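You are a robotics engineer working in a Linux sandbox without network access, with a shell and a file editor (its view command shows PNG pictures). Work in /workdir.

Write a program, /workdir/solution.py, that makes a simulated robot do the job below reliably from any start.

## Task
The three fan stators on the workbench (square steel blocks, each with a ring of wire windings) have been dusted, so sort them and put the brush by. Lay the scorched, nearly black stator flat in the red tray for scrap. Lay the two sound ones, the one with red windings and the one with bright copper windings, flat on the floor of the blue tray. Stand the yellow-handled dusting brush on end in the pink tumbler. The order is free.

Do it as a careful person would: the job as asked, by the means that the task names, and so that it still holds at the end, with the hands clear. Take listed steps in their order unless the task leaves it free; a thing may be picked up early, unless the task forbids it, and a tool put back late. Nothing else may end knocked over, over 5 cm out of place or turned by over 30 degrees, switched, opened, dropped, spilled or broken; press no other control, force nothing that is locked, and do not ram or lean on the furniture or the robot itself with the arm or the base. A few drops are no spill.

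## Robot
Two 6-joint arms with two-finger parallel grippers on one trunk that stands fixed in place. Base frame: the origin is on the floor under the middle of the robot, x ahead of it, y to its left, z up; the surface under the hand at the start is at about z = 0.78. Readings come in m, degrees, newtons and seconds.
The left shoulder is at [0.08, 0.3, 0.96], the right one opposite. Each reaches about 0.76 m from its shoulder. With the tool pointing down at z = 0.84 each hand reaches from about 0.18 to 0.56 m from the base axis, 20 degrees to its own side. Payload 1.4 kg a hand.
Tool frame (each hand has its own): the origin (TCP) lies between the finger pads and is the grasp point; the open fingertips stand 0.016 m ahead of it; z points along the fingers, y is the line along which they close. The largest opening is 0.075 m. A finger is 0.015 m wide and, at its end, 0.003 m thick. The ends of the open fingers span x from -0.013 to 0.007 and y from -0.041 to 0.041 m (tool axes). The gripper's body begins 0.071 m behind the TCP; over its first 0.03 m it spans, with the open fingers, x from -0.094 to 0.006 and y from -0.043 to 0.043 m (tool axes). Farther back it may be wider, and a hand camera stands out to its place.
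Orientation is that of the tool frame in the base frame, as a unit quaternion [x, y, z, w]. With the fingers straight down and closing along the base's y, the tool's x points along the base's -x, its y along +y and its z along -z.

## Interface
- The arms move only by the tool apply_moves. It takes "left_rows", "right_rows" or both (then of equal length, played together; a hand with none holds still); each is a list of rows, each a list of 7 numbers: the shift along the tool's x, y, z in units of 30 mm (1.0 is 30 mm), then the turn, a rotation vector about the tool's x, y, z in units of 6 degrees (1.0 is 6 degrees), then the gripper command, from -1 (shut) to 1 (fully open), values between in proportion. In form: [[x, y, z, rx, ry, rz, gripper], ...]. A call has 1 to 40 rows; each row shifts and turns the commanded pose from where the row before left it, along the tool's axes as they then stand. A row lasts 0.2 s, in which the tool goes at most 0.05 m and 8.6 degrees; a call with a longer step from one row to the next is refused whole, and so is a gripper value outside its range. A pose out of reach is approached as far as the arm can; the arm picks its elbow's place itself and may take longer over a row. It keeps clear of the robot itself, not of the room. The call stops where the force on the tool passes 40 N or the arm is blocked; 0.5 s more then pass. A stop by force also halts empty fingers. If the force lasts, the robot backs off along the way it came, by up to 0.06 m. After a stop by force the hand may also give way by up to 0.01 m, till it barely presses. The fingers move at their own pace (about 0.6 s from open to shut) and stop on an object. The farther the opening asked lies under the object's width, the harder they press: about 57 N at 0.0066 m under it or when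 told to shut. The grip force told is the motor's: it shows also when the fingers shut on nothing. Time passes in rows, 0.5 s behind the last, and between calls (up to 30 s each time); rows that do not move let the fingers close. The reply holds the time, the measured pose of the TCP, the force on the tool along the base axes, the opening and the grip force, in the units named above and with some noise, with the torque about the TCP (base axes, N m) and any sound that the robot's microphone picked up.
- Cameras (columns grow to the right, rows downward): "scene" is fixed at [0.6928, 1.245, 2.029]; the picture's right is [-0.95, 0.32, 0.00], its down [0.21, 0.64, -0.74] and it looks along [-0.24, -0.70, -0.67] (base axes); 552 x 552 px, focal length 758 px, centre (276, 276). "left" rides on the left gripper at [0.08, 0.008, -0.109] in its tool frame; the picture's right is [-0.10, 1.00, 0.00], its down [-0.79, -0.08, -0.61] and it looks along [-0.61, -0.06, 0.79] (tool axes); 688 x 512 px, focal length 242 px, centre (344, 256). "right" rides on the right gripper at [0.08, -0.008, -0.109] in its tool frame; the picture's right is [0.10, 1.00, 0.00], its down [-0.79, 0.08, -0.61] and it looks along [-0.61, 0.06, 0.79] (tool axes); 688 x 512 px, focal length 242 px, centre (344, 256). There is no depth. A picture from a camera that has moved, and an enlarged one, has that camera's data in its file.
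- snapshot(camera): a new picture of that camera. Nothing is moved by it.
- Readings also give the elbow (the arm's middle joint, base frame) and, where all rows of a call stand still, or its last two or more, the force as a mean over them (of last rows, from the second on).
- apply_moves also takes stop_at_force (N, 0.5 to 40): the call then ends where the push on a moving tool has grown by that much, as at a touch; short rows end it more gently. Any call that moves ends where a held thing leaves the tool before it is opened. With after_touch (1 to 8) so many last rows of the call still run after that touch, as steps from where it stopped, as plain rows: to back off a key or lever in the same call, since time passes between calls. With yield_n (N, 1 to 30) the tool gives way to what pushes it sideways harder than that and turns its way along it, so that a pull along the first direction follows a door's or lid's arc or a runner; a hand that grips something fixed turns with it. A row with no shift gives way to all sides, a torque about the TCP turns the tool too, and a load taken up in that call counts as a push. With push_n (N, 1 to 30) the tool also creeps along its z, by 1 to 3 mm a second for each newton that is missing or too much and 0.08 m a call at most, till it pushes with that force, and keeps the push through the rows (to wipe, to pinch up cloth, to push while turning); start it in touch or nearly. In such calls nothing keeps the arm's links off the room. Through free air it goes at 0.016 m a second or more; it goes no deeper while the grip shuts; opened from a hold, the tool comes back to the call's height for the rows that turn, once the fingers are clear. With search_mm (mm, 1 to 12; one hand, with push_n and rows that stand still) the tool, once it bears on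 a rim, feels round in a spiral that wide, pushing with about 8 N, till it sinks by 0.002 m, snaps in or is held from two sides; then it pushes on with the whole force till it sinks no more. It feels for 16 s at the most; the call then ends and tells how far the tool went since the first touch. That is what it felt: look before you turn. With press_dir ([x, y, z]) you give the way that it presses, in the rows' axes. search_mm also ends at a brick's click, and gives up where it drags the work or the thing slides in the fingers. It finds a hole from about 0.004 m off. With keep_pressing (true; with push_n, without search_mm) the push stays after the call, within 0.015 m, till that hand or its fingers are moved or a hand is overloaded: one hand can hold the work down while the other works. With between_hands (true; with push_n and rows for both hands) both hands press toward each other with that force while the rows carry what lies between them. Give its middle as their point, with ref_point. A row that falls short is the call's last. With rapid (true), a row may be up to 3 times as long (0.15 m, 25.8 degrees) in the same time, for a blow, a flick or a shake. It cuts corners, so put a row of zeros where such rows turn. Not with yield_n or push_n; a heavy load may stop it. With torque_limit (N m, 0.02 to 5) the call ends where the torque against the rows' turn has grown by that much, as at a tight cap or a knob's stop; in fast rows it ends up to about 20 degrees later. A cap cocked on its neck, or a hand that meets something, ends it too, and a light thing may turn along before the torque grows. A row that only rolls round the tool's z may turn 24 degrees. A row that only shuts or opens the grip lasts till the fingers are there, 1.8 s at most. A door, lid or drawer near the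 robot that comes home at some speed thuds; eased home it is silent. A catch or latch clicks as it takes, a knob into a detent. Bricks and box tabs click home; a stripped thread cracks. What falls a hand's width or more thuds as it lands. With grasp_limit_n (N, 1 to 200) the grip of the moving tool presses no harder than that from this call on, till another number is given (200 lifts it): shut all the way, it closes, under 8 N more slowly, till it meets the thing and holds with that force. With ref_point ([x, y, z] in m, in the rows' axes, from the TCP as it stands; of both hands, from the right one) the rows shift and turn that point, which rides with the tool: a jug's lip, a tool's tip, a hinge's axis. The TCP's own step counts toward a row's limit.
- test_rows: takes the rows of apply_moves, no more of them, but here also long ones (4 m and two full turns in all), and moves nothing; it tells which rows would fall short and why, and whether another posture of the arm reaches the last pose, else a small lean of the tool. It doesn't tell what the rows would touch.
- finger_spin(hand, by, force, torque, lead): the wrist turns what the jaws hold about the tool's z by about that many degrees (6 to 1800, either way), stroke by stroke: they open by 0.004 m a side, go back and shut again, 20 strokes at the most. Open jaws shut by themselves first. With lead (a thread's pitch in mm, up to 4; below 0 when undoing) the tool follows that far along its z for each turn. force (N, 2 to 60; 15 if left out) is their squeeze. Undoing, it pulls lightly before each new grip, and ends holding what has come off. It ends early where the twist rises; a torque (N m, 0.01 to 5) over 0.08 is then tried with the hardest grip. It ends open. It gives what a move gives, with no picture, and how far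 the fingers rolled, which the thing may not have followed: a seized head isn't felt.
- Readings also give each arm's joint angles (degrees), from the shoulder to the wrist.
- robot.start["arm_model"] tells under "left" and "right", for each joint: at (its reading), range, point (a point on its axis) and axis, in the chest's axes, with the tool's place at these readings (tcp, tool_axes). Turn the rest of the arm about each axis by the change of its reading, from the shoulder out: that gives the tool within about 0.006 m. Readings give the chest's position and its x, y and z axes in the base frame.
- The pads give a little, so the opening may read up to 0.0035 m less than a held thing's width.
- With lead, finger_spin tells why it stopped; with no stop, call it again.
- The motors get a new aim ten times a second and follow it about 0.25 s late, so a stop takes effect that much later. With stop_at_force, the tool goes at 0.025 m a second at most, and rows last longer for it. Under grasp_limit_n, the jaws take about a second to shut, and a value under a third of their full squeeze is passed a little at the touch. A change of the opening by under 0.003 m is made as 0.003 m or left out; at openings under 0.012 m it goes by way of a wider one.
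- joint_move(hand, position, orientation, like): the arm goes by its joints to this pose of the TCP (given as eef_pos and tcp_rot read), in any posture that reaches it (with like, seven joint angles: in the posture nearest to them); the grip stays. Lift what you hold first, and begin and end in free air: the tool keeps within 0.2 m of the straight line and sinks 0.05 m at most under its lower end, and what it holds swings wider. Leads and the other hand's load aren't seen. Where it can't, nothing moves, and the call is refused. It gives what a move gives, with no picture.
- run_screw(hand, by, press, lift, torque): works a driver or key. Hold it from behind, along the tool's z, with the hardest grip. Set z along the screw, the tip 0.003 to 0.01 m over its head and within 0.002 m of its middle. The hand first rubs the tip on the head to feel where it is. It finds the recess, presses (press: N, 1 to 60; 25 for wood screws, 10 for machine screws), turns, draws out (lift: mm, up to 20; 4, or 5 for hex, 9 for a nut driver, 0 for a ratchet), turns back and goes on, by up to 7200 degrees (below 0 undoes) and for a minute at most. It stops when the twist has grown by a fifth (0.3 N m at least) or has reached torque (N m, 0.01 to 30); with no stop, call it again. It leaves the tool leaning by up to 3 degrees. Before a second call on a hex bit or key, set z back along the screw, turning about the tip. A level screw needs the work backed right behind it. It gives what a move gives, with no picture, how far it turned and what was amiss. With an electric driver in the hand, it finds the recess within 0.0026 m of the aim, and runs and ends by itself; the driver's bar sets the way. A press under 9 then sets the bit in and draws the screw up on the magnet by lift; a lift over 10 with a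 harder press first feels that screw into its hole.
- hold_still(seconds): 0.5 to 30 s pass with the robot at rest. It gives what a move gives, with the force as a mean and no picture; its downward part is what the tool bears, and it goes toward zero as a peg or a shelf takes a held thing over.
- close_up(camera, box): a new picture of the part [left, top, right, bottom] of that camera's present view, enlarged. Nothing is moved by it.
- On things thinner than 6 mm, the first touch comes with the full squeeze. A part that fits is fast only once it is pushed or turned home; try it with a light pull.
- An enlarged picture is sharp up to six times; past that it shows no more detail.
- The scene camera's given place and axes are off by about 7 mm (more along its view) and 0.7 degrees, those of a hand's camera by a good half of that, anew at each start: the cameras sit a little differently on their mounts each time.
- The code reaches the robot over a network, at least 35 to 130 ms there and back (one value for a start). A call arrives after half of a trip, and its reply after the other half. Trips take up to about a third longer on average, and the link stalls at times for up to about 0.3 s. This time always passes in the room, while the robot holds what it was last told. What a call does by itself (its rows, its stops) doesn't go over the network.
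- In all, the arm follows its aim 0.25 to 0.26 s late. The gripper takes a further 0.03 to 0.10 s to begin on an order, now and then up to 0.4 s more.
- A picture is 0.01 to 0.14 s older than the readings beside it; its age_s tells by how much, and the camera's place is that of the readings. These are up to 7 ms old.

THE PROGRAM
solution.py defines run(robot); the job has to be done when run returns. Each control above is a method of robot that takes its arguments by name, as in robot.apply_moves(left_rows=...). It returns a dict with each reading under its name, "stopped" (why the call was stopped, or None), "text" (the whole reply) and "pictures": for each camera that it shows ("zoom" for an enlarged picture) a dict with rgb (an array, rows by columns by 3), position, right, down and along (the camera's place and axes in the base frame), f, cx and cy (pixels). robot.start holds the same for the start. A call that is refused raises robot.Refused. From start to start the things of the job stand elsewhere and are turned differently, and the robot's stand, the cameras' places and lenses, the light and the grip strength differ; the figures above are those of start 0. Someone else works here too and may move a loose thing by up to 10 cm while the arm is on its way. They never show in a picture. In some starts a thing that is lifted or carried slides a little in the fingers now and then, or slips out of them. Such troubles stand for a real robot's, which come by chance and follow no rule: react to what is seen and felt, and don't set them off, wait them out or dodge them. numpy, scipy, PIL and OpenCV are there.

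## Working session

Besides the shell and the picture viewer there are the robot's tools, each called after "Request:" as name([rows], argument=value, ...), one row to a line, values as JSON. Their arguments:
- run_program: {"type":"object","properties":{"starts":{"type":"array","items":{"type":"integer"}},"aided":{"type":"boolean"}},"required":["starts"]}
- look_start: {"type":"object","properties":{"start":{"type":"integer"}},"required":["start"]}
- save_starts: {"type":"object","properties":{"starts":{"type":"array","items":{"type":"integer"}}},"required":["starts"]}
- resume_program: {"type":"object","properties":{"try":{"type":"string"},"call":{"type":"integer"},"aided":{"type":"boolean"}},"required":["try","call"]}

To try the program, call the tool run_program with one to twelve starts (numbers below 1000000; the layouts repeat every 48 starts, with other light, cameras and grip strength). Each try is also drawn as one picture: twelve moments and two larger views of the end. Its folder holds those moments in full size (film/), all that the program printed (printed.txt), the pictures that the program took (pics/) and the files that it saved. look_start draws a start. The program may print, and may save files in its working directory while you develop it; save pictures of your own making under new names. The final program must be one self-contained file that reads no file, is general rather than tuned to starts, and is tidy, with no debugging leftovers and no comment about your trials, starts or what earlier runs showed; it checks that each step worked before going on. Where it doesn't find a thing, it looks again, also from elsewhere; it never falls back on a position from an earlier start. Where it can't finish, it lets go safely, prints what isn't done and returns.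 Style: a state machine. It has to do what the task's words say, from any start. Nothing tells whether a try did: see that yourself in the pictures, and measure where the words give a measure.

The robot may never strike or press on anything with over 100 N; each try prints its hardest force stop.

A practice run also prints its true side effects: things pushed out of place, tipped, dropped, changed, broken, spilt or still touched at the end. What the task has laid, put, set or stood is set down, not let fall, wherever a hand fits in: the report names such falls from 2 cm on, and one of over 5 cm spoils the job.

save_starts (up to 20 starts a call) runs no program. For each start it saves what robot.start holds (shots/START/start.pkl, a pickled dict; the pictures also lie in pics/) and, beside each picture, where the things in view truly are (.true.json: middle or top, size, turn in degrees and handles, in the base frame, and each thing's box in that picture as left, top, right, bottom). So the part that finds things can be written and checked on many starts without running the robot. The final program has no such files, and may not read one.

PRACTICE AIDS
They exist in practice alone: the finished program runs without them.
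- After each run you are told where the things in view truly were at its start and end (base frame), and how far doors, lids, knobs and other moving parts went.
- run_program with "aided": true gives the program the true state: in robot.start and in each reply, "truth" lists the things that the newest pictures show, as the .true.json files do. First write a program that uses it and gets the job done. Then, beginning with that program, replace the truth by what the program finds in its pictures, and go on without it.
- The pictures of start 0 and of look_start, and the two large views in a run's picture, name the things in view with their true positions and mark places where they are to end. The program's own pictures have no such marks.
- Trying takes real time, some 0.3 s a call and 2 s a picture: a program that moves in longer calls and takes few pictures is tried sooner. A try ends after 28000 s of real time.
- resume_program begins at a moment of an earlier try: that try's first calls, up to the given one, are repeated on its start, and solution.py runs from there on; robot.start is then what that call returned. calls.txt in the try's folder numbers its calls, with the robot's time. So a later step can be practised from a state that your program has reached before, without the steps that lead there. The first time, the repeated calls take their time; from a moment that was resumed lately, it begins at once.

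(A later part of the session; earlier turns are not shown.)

Request:
run_program(starts=[5072,5073,5074,5075,5076,5077,5078,5079,5080,5081,5082,5083])

```text
start 5072: the program ran to its end; ended at 278 s after 260 calls; force stops 0; side effects: none; picture: runs/062_start5072/film.png
truly, at the start (base frame, m): scorched fan stator middle [0.466, 0.112, 0.802], turned 164.0 degrees; red tray top [0.46, 0.246, 0.783], turned -89.0 degrees; red fan stator middle [0.557, -0.215, 0.799], turned 75.0 degrees; blue tray top [0.453, -0.389, 0.783], turned 162.0 degrees; copper fan stator middle [0.514, -0.012, 0.804], turned -24.0 degrees; yellow dusting brush middle [0.424, -0.133, 0.785], turned 165.0 degrees; pink tumbler middle [0.648, -0.005, 0.829], turned -157.0 degrees; red tray middle [0.46, 0.246, 0.805], turned -89.0 degrees; blue tray middle [0.453, -0.389, 0.794], turned 162.0 degrees; stator bolt middle [0.617, 0.3, 0.783], turned -130.0 degrees; fan rotor middle [0.667, 0.201, 0.796], turned -70.0 degrees; fan regulator board middle [0.68, -0.425, 0.788], turned -86.0 degrees; hank of copper wire middle [0.815, -0.195, 0.786], turned -80.0 degrees
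truly, at the end (base frame, m): scorched fan stator middle [0.459, 0.242, 0.805], turned -134.0 degrees; red tray top [0.46, 0.246, 0.783], turned -89.0 degrees; red fan stator middle [0.491, -0.407, 0.802], turned 71.0 degrees; blue tray top [0.453, -0.389, 0.783], turned 162.0 degrees; copper fan stator middle [0.41, -0.376, 0.806], turned -109.0 degrees; yellow dusting brush middle [0.639, -0.02, 0.862], turned -127.0 degrees; pink tumbler middle [0.65, -0.004, 0.829], turned -157.0 degrees; blue tray middle [0.453, -0.389, 0.794], turned 162.0 degrees
truly, parts that move: test key slides from 0 (shut) to 2 (open) mm: -0 at the start, -0 to -0 on the way, -0 at the end; tester power key slides from 0 (shut) to 2 (open) mm: -0 at the start, -0 to -0 on the way, -0 at the end; bench scale tare button slides from 0 (shut) to 2 (open) mm: -0 at the start, -0 to -0 on the way, -0 at the end
Stopped in CARRY: Stopped('stopped in row 6 (left hand): the held thing left the tool; the commanded pose is now the measured one')
All done.

start 5073: the program ran to its end; ended at 268 s after 224 calls; force stops 0; side effects: none; picture: runs/062_start5073/film.png
truly, at the start (base frame, m): scorched fan stator middle [0.34, 0.038, 0.802], turned 26.0 degrees; red tray top [0.395, 0.349, 0.783], turned -71.0 degrees; red fan stator middle [0.5, -0.2, 0.799], turned -21.0 degrees; blue tray top [0.317, -0.34, 0.783], turned -77.0 degrees; copper fan stator middle [0.558, -0.056, 0.804], turned 115.0 degrees; yellow dusting brush middle [0.334, -0.085, 0.785], turned -1.0 degrees; pink tumbler middle [0.435, 0.025, 0.829], turned 105.0 degrees; red tray middle [0.395, 0.349, 0.805], turned -71.0 degrees; blue tray middle [0.317, -0.34, 0.794], turned -77.0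 degrees; stator bolt middle [0.517, 0.35, 0.783], turned -130.0 degrees; fan rotor middle [0.567, 0.251, 0.796], turned -70.0 degrees; fan regulator board middle [0.58, -0.375, 0.788], turned -86.0 degrees; stator bolt middle [0.585, 0.383, 0.783], turned -60.0 degrees; stator bolt middle [0.563, 0.447, 0.783], turned 20.0 degrees; fan capacitor middle [0.55, 0.54, 0.787], turned -30.0 degrees; hank of copper wire middle [0.715, -0.145, 0.786], turned -80.0 degrees
truly, at the end (base frame, m): scorched fan stator middle [0.395, 0.352, 0.805], turned 109.0 degrees; red tray top [0.395, 0.349, 0.783], turned -71.0 degrees; red fan stator middle [0.309, -0.3, 0.802], turned 12.0 degrees; blue tray top [0.317, -0.34, 0.783], turned -77.0 degrees; copper fan stator middle [0.333, -0.385, 0.806], turned 14.0 degrees; yellow dusting brush middle [0.439, 0.045, 0.862], turned 82.0 degrees; pink tumbler middle [0.437, 0.026, 0.829], turned 105.0 degrees; blue tray middle [0.317, -0.34, 0.794], turned -77.0 degrees
truly, parts that move: bench scale tare button slides from 0 (shut) to 2 (open) mm: -0 at the start, -0 to -0 on the way, -0 at the end; test key slides from 0 (shut) to 2 (open) mm: -0 at the start, -0 to -0 on the way, -0 at the end; tester power key slides from 0 (shut) to 2 (open) mm: -0 at the start, -0 to -0 on the way, -0 at the end; station power key slides from 0 (shut) to 2 (open) mm: -0 at the start, -0 to -0 on the way, -0 at the end
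Stopped in LIFT: Stopped('stopped in row 8 (right hand): the held thing left the tool; the commanded pose is now the measured one')
All done.

start 5074: the program ran to its end; ended at 212 s after 182 calls; force stops 0; side effects: none; picture: runs/062_start5074/film.png
truly, at the start (base frame, m): scorched fan stator middle [0.365, 0.092, 0.802], turned -130.0 degrees; red tray top [0.382, 0.286, 0.783], turned -58.0 degrees; red fan stator middle [0.579, -0.175, 0.799], turned 106.0 degrees; blue tray top [0.356, -0.393, 0.783], turned 110.0 degrees; copper fan stator middle [0.476, -0.135, 0.804], turned -103.0 degrees; yellow dusting brush middle [0.325, -0.064, 0.785], turned -176.0 degrees; pink tumbler middle [0.58, 0.048, 0.829], turned 75.0 degrees; red tray middle [0.382, 0.286, 0.805], turned -58.0 degrees; blue tray middle [0.356, -0.393, 0.794], turned 110.0 degrees; stator bolt middle [0.517, 0.3, 0.783], turned -130.0 degrees; fan rotor middle [0.567, 0.201, 0.796], turned -70.0 degrees; stator bolt middle [0.585, 0.333, 0.783], turned -60.0 degrees; stator bolt middle [0.563, 0.397, 0.783], turned 20.0 degrees; fan regulator board middle [0.58, -0.425, 0.788], turned -86.0 degrees; fan capacitor middle [0.55, 0.49, 0.787], turned -30.0 degrees; hank of copper wire middle [0.715, -0.195, 0.786], turned -80.0 degrees
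truly, at the end (base frame, m): scorched fan stator middle [0.381, 0.284, 0.805], turned -58.0 degrees; red tray top [0.382, 0.286, 0.783], turned -58.0 degrees; red fan stator middle [0.364, -0.428, 0.802], turned 21.0 degrees; copper fan stator middle [0.339, -0.354, 0.806], turned 110.0 degrees; yellow dusting brush middle [0.566, 0.052, 0.862], turned 158.0 degrees; pink tumbler middle [0.583, 0.046, 0.829], turned 75.0 degrees; blue tray middle [0.356, -0.393, 0.794], turned 110.0 degrees; red tray middle [0.382, 0.286, 0.805], turned -58.0 degrees
truly, parts that move: bench scale tare button slides from 0 (shut) to 2 (open) mm: -0 at the start, -0 to -0 on the way, -0 at the end; test key slides from 0 (shut) to 2 (open) mm: -0 at the start, -0 to -0 on the way, -0 at the end; tester power key slides from 0 (shut) to 2 (open) mm: -0 at the start, -0 to -0 on the way, -0 at the end; bottom right small parts cabinet drawer slides from 0 (shut) to 125 (open) mm: 0 at the start, 0 to 0 on the way, 0 at the end
All done.

start 5075: the program ran to its end; ended at 205 s after 187 calls; force stops 0; side effects: none; picture: runs/062_start5075/film.png
truly, at the start (base frame, m): scorched fan stator middle [0.422, 0.073, 0.802], turned 166.0 degrees; red tray top [0.498, 0.354, 0.783], turned -137.0 degrees; red fan stator middle [0.616, -0.17, 0.799], turned 66.0 degrees; blue tray top [0.429, -0.262, 0.783], turned -82.0 degrees; copper fan stator middle [0.63, -0.053, 0.804], turned 30.0 degrees; yellow dusting brush middle [0.452, -0.056, 0.785], turned 65.0 degrees; pink tumbler middle [0.608, 0.128, 0.829], turned -59.0 degrees; blue tray middle [0.429, -0.262, 0.794], turned -82.0 degrees; red tray middle [0.498, 0.354, 0.805], turned -137.0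 degrees; stator bolt middle [0.617, 0.35, 0.783], turned -130.0 degrees; fan rotor middle [0.667, 0.251, 0.796], turned -70.0 degrees; fan regulator board middle [0.68, -0.375, 0.788], turned -86.0 degrees; stator bolt middle [0.685, 0.383, 0.783], turned -60.0 degrees; fan capacitor middle [0.65, 0.54, 0.787], turned -30.0 degrees
truly, at the end (base frame, m): scorched fan stator middle [0.499, 0.356, 0.805], turned 178.0 degrees; red tray top [0.498, 0.354, 0.783], turned -137.0 degrees; red fan stator middle [0.432, -0.307, 0.802], turned 9.0 degrees; copper fan stator middle [0.421, -0.221, 0.806], turned -66.0 degrees; yellow dusting brush middle [0.618, 0.144, 0.862], turned 58.0 degrees; pink tumbler middle [0.608, 0.128, 0.829], turned -60.0 degrees; red tray middle [0.498, 0.354, 0.805], turned -137.0 degrees
truly, parts that move: test key slides from 0 (shut) to 2 (open) mm: -0 at the start, -0 to -0 on the way, -0 at the end; bench scale tare button slides from 0 (shut) to 2 (open) mm: -0 at the start, -0 to -0 on the way, -0 at the end; tester power key slides from 0 (shut) to 2 (open) mm: -0 at the start, -0 to -0 on the way, -0 at the end
All done.

start 5076: the program ran to its end; ended at 325 s after 278 calls; force stops 0; side effects: none; picture: runs/062_start5076/film.png
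truly, at the start (base frame, m): scorched fan stator middle [0.334, 0.072, 0.802], turned -120.0 degrees; red tray top [0.403, 0.404, 0.783], turned 4.0 degrees; red fan stator middle [0.615, -0.089, 0.799], turned 178.0 degrees; blue tray top [0.425, -0.204, 0.783], turned 58.0 degrees; copper fan stator middle [0.586, 0.017, 0.804], turned -15.0 degrees; yellow dusting brush middle [0.49, 0.028, 0.785], turned 87.0 degrees; pink tumbler middle [0.564, 0.171, 0.829], turned 132.0 degrees; red tray middle [0.403, 0.404, 0.805], turned 4.0 degrees; blue tray middle [0.425, -0.204, 0.794], turned 58.0 degrees; stator bolt middle [0.567, 0.4, 0.783], turned -130.0 degrees; fan rotor middle [0.617, 0.301, 0.796], turned -70.0 degrees; fan regulator board middle [0.63, -0.325, 0.788], turned -86.0 degrees; fan capacitor middle [0.6, 0.59, 0.787], turned -30.0 degrees; lead of the bench iron middle [0.775, -0.399, 0.786]; hank of burnt wire middle [0.795, -0.175, 0.786], turned -80.0 degrees; hank of copper wire middle [0.765, -0.095, 0.786], turned -80.0 degrees
truly, at the end (base frame, m): scorched fan stator middle [0.406, 0.406, 0.805], turned -87.0 degrees; red tray top [0.403, 0.404, 0.783], turned 4.0 degrees; red fan stator middle [0.447, -0.174, 0.802], turned -123.0 degrees; blue tray top [0.425, -0.204, 0.783], turned 58.0 degrees; copper fan stator middle [0.402, -0.238, 0.806], turned -32.0 degrees; yellow dusting brush middle [0.549, 0.172, 0.86], turned -136.0 degrees; pink tumbler middle [0.564, 0.171, 0.829], turned 132.0 degrees; red tray middle [0.403, 0.404, 0.805], turned 4.0 degrees
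truly, parts that move: test key slides from 0 (shut) to 2 (open) mm: -0 at the start, -0 to -0 on the way, -0 at the end; tester power key slides from 0 (shut) to 2 (open) mm: -0 at the start, -0 to -0 on the way, -0 at the end; bench scale tare button slides from 0 (shut) to 2 (open) mm: -0 at the start, -0 to -0 on the way, -0 at the end
All done.

start 5077: the program ran to its end; ended at 450 s after 371 calls; force stops 0; side effects: none; picture: runs/062_start5077/film.png
truly, at the start (base frame, m): scorched fan stator middle [0.435, 0.163, 0.802], turned 13.0 degrees; red tray top [0.492, 0.326, 0.783], turned 38.0 degrees; red fan stator middle [0.685, -0.065, 0.799], turned 52.0 degrees; blue tray top [0.502, -0.17, 0.783], turned -27.0 degrees; copper fan stator middle [0.653, 0.08, 0.804], turned -10.0 degrees; yellow dusting brush middle [0.476, 0.089, 0.785], turned -177.0 degrees; pink tumbler middle [0.671, 0.177, 0.829], turned 171.0 degrees; red tray middle [0.492, 0.326, 0.805], turned 38.0 degrees; blue tray middle [0.502, -0.17, 0.794], turned -27.0 degrees; stator bolt middle [0.667, 0.45, 0.783], turned -130.0 degrees; fan rotor middle [0.717, 0.351, 0.796], turned -70.0 degrees; fan regulator board middle [0.73, -0.275, 0.788], turned -86.0 degrees; stator bolt middle [0.735, 0.483, 0.783], turned -60.0 degrees; stator bolt middle [0.713, 0.547, 0.783], turned 20.0 degrees
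truly, at the end (base frame, m): scorched fan stator middle [0.489, 0.324, 0.805], turned 39.0 degrees; red tray top [0.492, 0.326, 0.783], turned 37.0 degrees; red fan stator middle [0.54, -0.186, 0.802], turned -27.0 degrees; blue tray top [0.502, -0.17, 0.783], turned -27.0 degrees; copper fan stator middle [0.465, -0.151, 0.806], turned -27.0 degrees; yellow dusting brush middle [0.66, 0.175, 0.858], turned 174.0 degrees; pink tumbler middle [0.671, 0.177, 0.829], turned 171.0 degrees
truly, parts that move: test key slides from 0 (shut) to 2 (open) mm: -0 at the start, -0 to -0 on the way, -0 at the end; tester power key slides from 0 (shut) to 2 (open) mm: -0 at the start, -0 to -0 on the way, -0 at the end; bench scale tare button slides from 0 (shut) to 2 (open) mm: -0 at the start, -0 to -0 on the way, -0 at the end
All done.

start 5078: the program ran to its end; ended at 247 s after 225 calls; force stops 0; side effects: none; picture: runs/062_start5078/film.png
truly, at the start (base frame, m): scorched fan stator middle [0.424, 0.045, 0.802], turned 115.0 degrees; red tray top [0.393, 0.238, 0.783], turned 43.0 degrees; red fan stator middle [0.593, -0.212, 0.799], turned 102.0 degrees; blue tray top [0.385, -0.272, 0.783], turned -131.0 degrees; copper fan stator middle [0.562, -0.091, 0.804], turned -20.0 degrees; yellow dusting brush middle [0.36, -0.085, 0.785], turned 175.0 degrees; pink tumbler middle [0.648, 0.043, 0.829], turned 130.0 degrees; blue tray middle [0.385, -0.272, 0.794], turned -131.0 degrees; red tray middle [0.393, 0.238, 0.805], turned 43.0 degrees; stator bolt middle [0.567, 0.3, 0.783], turned -130.0 degrees; fan rotor middle [0.617, 0.201, 0.796], turned -70.0 degrees; stator bolt middle [0.635, 0.333, 0.783], turned -60.0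 degrees; fan regulator board middle [0.63, -0.425, 0.788], turned -86.0 degrees; fan capacitor middle [0.6, 0.49, 0.787], turned -30.0 degrees; hank of copper wire middle [0.765, -0.195, 0.786], turned -80.0 degrees; hank of burnt wire middle [0.795, -0.275, 0.786], turned -80.0 degrees
truly, at the end (base frame, m): scorched fan stator middle [0.399, 0.244, 0.805], turned 133.0 degrees; red tray top [0.393, 0.238, 0.783], turned 43.0 degrees; red fan stator middle [0.409, -0.24, 0.802], turned 137.0 degrees; blue tray top [0.385, -0.272, 0.783], turned -131.0 degrees; copper fan stator middle [0.354, -0.302, 0.806], turned 48.0 degrees; yellow dusting brush middle [0.636, 0.043, 0.858], turned -178.0 degrees; pink tumbler middle [0.648, 0.043, 0.829], turned 130.0 degrees
truly, parts that move: test key slides from 0 (shut) to 2 (open) mm: -0 at the start, -0 to -0 on the way, -0 at the end; bench scale tare button slides from 0 (shut) to 2 (open) mm: -0 at the start, -0 to -0 on the way, -0 at the end; tester power key slides from 0 (shut) to 2 (open) mm: -0 at the start, -0 to -0 on the way, -0 at the end; bottom right small parts cabinet drawer slides from 0 (shut) to 125 (open) mm: 0 at the start, 0 to 0 on the way, 0 at the end; third right small parts cabinet drawer slides from 0 (shut) to 125 (open) mm: 0 at the start, 0 to 0 on the way, 0 at the end; second right small parts cabinet drawer slides from 0 (shut) to 125 (open) mm: 0 at the start, 0 to 0 on the way, 0 at the end
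All done.

start 5079: the program ran to its end; ended at 284 s after 262 calls; force stops 0; side effects: none; picture: runs/062_start5079/film.png
truly, at the start (base frame, m): scorched fan stator middle [0.388, 0.068, 0.802], turned 141.0 degrees; red tray top [0.426, 0.353, 0.783], turned -26.0 degrees; red fan stator middle [0.648, -0.136, 0.799], turned 24.0 degrees; blue tray top [0.459, -0.293, 0.783], turned 45.0 degrees; copper fan stator middle [0.606, -0.025, 0.804], turned -71.0 degrees; yellow dusting brush middle [0.53, -0.031, 0.785], turned -90.0 degrees; pink tumbler middle [0.54, 0.203, 0.829], turned -95.0 degrees; red tray middle [0.426, 0.353, 0.805], turned -26.0 degrees; blue tray middle [0.459, -0.293, 0.794], turned 45.0 degrees; stator bolt middle [0.617, 0.4, 0.783], turned -130.0 degrees; fan rotor middle [0.667, 0.301, 0.796], turned -70.0 degrees; fan regulator board middle [0.68, -0.325, 0.788], turned -86.0 degrees; fan capacitor middle [0.65, 0.59, 0.787], turned -30.0 degrees; lead of the bench iron middle [0.825, -0.399, 0.786]
truly, at the end (base frame, m): scorched fan stator middle [0.432, 0.35, 0.805], turned 154.0 degrees; red tray top [0.426, 0.353, 0.783], turned -26.0 degrees; red fan stator middle [0.491, -0.264, 0.802], turned 47.0 degrees; blue tray top [0.459, -0.293, 0.783], turned 45.0 degrees; copper fan stator middle [0.434, -0.324, 0.806], turned -45.0 degrees; yellow dusting brush middle [0.535, 0.192, 0.858], turned -134.0 degrees; pink tumbler middle [0.54, 0.203, 0.829], turned -95.0 degrees; red tray middle [0.426, 0.353, 0.805], turned -26.0 degrees
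truly, parts that move: test key slides from 0 (shut) to 2 (open) mm: -0 at the start, -0 to -0 on the way, -0 at the end; tester power key slides from 0 (shut) to 2 (open) mm: -0 at the start, -0 to -0 on the way, -0 at the end; bench scale tare button slides from 0 (shut) to 2 (open) mm: -0 at the start, -0 to -0 on the way, -0 at the end
Stopped in LIFT: Stopped('stopped in row 3 (right hand): the held thing left the tool; the commanded pose is now the measured one')
All done.

start 5080: the program ran to its end; ended at 214 s after 194 calls; force stops 0; side effects: none; picture: runs/062_start5080/film.png
truly, at the start (base frame, m): scorched fan stator middle [0.337, 0.109, 0.802], turned -10.0 degrees; red tray top [0.397, 0.251, 0.783], turned -97.0 degrees; red fan stator middle [0.561, -0.154, 0.799], turned 113.0 degrees; blue tray top [0.379, -0.329, 0.783], turned -106.0 degrees; copper fan stator middle [0.491, 0.03, 0.804], turned 89.0 degrees; yellow dusting brush middle [0.416, -0.072, 0.785], turned -175.0 degrees; pink tumbler middle [0.586, 0.117, 0.829], turned -121.0 degrees; blue tray middle [0.379, -0.329, 0.794], turned -106.0 degrees; red tray middle [0.397, 0.251, 0.805], turned -97.0 degrees; stator bolt middle [0.567, 0.35, 0.783], turned -130.0 degrees; fan rotor middle [0.617, 0.251, 0.796], turned -70.0 degrees; fan regulator board middle [0.63, -0.375, 0.788], turned -86.0 degrees; stator bolt middle [0.635, 0.383, 0.783], turned -60.0 degrees; fan capacitor middle [0.6, 0.54, 0.787], turned -30.0 degrees; hank of copper wire middle [0.765, -0.145, 0.786], turned -80.0 degrees; lead of the bench iron middle [0.775, -0.449, 0.786]
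truly, at the end (base frame, m): scorched fan stator middle [0.401, 0.252, 0.805], turned -4.0 degrees; red tray top [0.397, 0.251, 0.783], turned -97.0 degrees; red fan stator middle [0.39, -0.294, 0.802], turned 164.0 degrees; blue tray top [0.379, -0.329, 0.783], turned -105.0 degrees; copper fan stator middle [0.371, -0.365, 0.806], turned -15.0 degrees; yellow dusting brush middle [0.581, 0.104, 0.859], turned -142.0 degrees; pink tumbler middle [0.586, 0.117, 0.829], turned -121.0 degrees; blue tray middle [0.379, -0.329, 0.794], turned -105.0 degrees; red tray middle [0.397, 0.251, 0.805], turned -97.0 degrees
truly, parts that move: test key slides from 0 (shut) to 2 (open) mm: -0 at the start, -0 to -0 on the way, -0 at the end; bench scale tare button slides from 0 (shut) to 2 (open) mm: -0 at the start, -0 to -0 on the way, -0 at the end; tester power key slides from 0 (shut) to 2 (open) mm: -0 at the start, -0 to -0 on the way, -0 at the end
All done.

start 5081: the program ran to its end; ended at 266 s after 238 calls; force stops 0; side effects: none; picture: runs/062_start5081/film.png
truly, at the start (base frame, m): scorched fan stator middle [0.396, 0.094, 0.802], turned 58.0 degrees; red tray top [0.446, 0.358, 0.783], turned 32.0 degrees; red fan stator middle [0.665, -0.194, 0.799], turned 113.0 degrees; blue tray top [0.431, -0.37, 0.783], turned 16.0 degrees; copper fan stator middle [0.628, 0.032, 0.804], turned 61.0 degrees; yellow dusting brush middle [0.505, -0.056, 0.785], turned 8.0 degrees; pink tumbler middle [0.623, 0.136, 0.829], turned 112.0 degrees; red tray middle [0.446, 0.358, 0.805], turned 32.0 degrees; blue tray middle [0.431, -0.37, 0.794], turned 16.0 degrees; stator bolt middle [0.617, 0.35, 0.783], turned -130.0 degrees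; fan rotor middle [0.667, 0.251, 0.796], turned -70.0 degrees; fan regulator board middle [0.68, -0.375, 0.788], turned -86.0 degrees; stator bolt middle [0.685, 0.383, 0.783], turned -60.0 degrees; fan capacitor middle [0.65, 0.54, 0.787], turned -30.0 degrees
truly, at the end (base frame, m): scorched fan stator middle [0.442, 0.358, 0.805], turned 31.0 degrees; red tray top [0.446, 0.358, 0.783], turned 32.0 degrees; red fan stator middle [0.399, -0.377, 0.802], turned 104.0 degrees; blue tray top [0.441, -0.371, 0.783], turned 16.0 degrees; copper fan stator middle [0.485, -0.361, 0.806], turned 13.0 degrees; yellow dusting brush middle [0.606, 0.13, 0.862], turned -162.0 degrees; pink tumbler middle [0.623, 0.136, 0.829], turned 112.0 degrees; blue tray middle [0.441, -0.371, 0.794], turned 16.0 degrees; red tray middle [0.446, 0.358, 0.805], turned 32.0 degrees
truly, parts that move: test key slides from 0 (shut) to 2 (open) mm: -0 at the start, -0 to -0 on the way, -0 at the end; tester power key slides from 0 (shut) to 2 (open) mm: -0 at the start, -0 to -0 on the way, -0 at the end; bench scale tare button slides from 0 (shut) to 2 (open) mm: -0 at the start, -0 to -0 on the way, -0 at the end
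All done.

start 5082: the program ran to its end; ended at 257 s after 251 calls; force stops 0; side effects: none; picture: runs/062_start5082/film.png
truly, at the start (base frame, m): scorched fan stator middle [0.398, 0.004, 0.802], turned 37.0 degrees; red tray top [0.452, 0.283, 0.783], turned 127.0 degrees; red fan stator middle [0.604, -0.205, 0.799], turned -118.0 degrees; blue tray top [0.431, -0.366, 0.783], turned -82.0 degrees; copper fan stator middle [0.621, -0.093, 0.804], turned -84.0 degrees; yellow dusting brush middle [0.44, -0.144, 0.785], turned 34.0 degrees; pink tumbler middle [0.659, 0.065, 0.829], turned -142.0 degrees; red tray middle [0.452, 0.283, 0.805], turned 127.0 degrees; blue tray middle [0.431, -0.366, 0.794], turned -82.0 degrees; stator bolt middle [0.617, 0.3, 0.783], turned -130.0 degrees; fan rotor middle [0.667, 0.201, 0.796], turned -70.0 degrees; stator bolt middle [0.685, 0.333, 0.783], turned -60.0 degrees; fan regulator board middle [0.68, -0.425, 0.788], turned -86.0 degrees; fan capacitor middle [0.65, 0.49, 0.787], turned -30.0 degrees; hank of copper wire middle [0.815, -0.195, 0.786], turned -80.0 degrees
truly, at the end (base frame, m): scorched fan stator middle [0.451, 0.282, 0.805], turned 82.0 degrees; red tray top [0.452, 0.283, 0.783], turned 126.0 degrees; red fan stator middle [0.437, -0.4, 0.802], turned -170.0 degrees; blue tray top [0.431, -0.366, 0.783], turned -82.0 degrees; copper fan stator middle [0.426, -0.329, 0.806], turned -172.0 degrees; yellow dusting brush middle [0.672, 0.071, 0.858], turned 46.0 degrees; pink tumbler middle [0.661, 0.066, 0.829], turned -142.0 degrees; blue tray middle [0.431, -0.366, 0.794], turned -82.0 degrees
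truly, parts that move: test key slides from 0 (shut) to 2 (open) mm: -0 at the start, -0 to -0 on the way, -0 at the end; bench scale tare button slides from 0 (shut) to 2 (open) mm: -0 at the start, -0 to -0 on the way, -0 at the end; tester power key slides from 0 (shut) to 2 (open) mm: -0 at the start, -0 to -0 on the way, -0 at the end; bottom right small parts cabinet drawer slides from 0 (shut) to 125 (open) mm: 0 at the start, 0 to 0 on the way, 0 at the end
Stopped in LIFT: Stopped('stopped in row 1 (left hand): the held thing left the tool; the commanded pose is now the measured one')
All done.

start 5083: the program ran to its end; ended at 211 s after 195 calls; force stops 0; side effects: none; picture: runs/062_start5083/film.png
truly, at the start (base frame, m): scorched fan stator middle [0.375, 0.017, 0.802], turned -170.0 degrees; red tray top [0.423, 0.296, 0.783], turned 69.0 degrees; red fan stator middle [0.617, -0.241, 0.799], turned -85.0 degrees; blue tray top [0.402, -0.286, 0.783], turned -133.0 degrees; copper fan stator middle [0.626, -0.032, 0.804], turned 10.0 degrees; yellow dusting brush middle [0.49, -0.087, 0.785], turned -154.0 degrees; pink tumbler middle [0.477, 0.04, 0.829], turned -73.0 degrees; red tray middle [0.423, 0.296, 0.805], turned 69.0 degrees; blue tray middle [0.402, -0.286, 0.794], turned -133.0 degrees; stator bolt middle [0.567, 0.3, 0.783], turned -130.0 degrees; fan rotor middle [0.617, 0.201, 0.796], turned -70.0 degrees; stator bolt middle [0.613, 0.397, 0.783], turned 20.0 degrees; stator bolt middle [0.635, 0.333, 0.783], turned -60.0 degrees; fan regulator board middle [0.63, -0.425, 0.788], turned -86.0 degrees; fan capacitor middle [0.6, 0.49, 0.787], turned -30.0 degrees; stator bolt middle [0.649, 0.425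, 0.783], turned -15.0 degrees
truly, at the end (base frame, m): scorched fan stator middle [0.425, 0.3, 0.805], turned -155.0 degrees; red tray top [0.423, 0.296, 0.783], turned 69.0 degrees; red fan stator middle [0.432, -0.256, 0.802], turned -42.0 degrees; copper fan stator middle [0.372, -0.313, 0.806], turned 46.0 degrees; yellow dusting brush middle [0.479, 0.03, 0.858], turned -111.0 degrees; pink tumbler middle [0.479, 0.043, 0.829], turned -73.0 degrees; red tray middle [0.423, 0.296, 0.805], turned 69.0 degrees; blue tray middle [0.402, -0.286, 0.794], turned -133.0 degrees
truly, parts that move: bench scale tare button slides from 0 (shut) to 2 (open) mm: -0 at the start, -0 to -0 on the way, -0 at the end; test key slides from 0 (shut) to 2 (open) mm: -0 at the start, -0 to -0 on the way, -0 at the end; tester power key slides from 0 (shut) to 2 (open) mm: -0 at the start, -0 to -0 on the way, -0 at the end
All done.
```

```bash
cd /workdir; cmp solution.py dev/final_v3.py.txt && echo same; wc -l solution.py; grep -n "open(\|import \|truth\|np.save\|imwrite" solution.py | head -30
```

```text
same
1979 solution.py
2:from collections import Counter
3:from contextlib import suppress
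4:from dataclasses import dataclass, replace
5:from enum import Enum, auto
6:from itertools import product
8:import cv2
9:import numpy as np
10:from scipy.optimize import linear_sum_assignment
11:from scipy.spatial.transform import Rotation, Slerp
```

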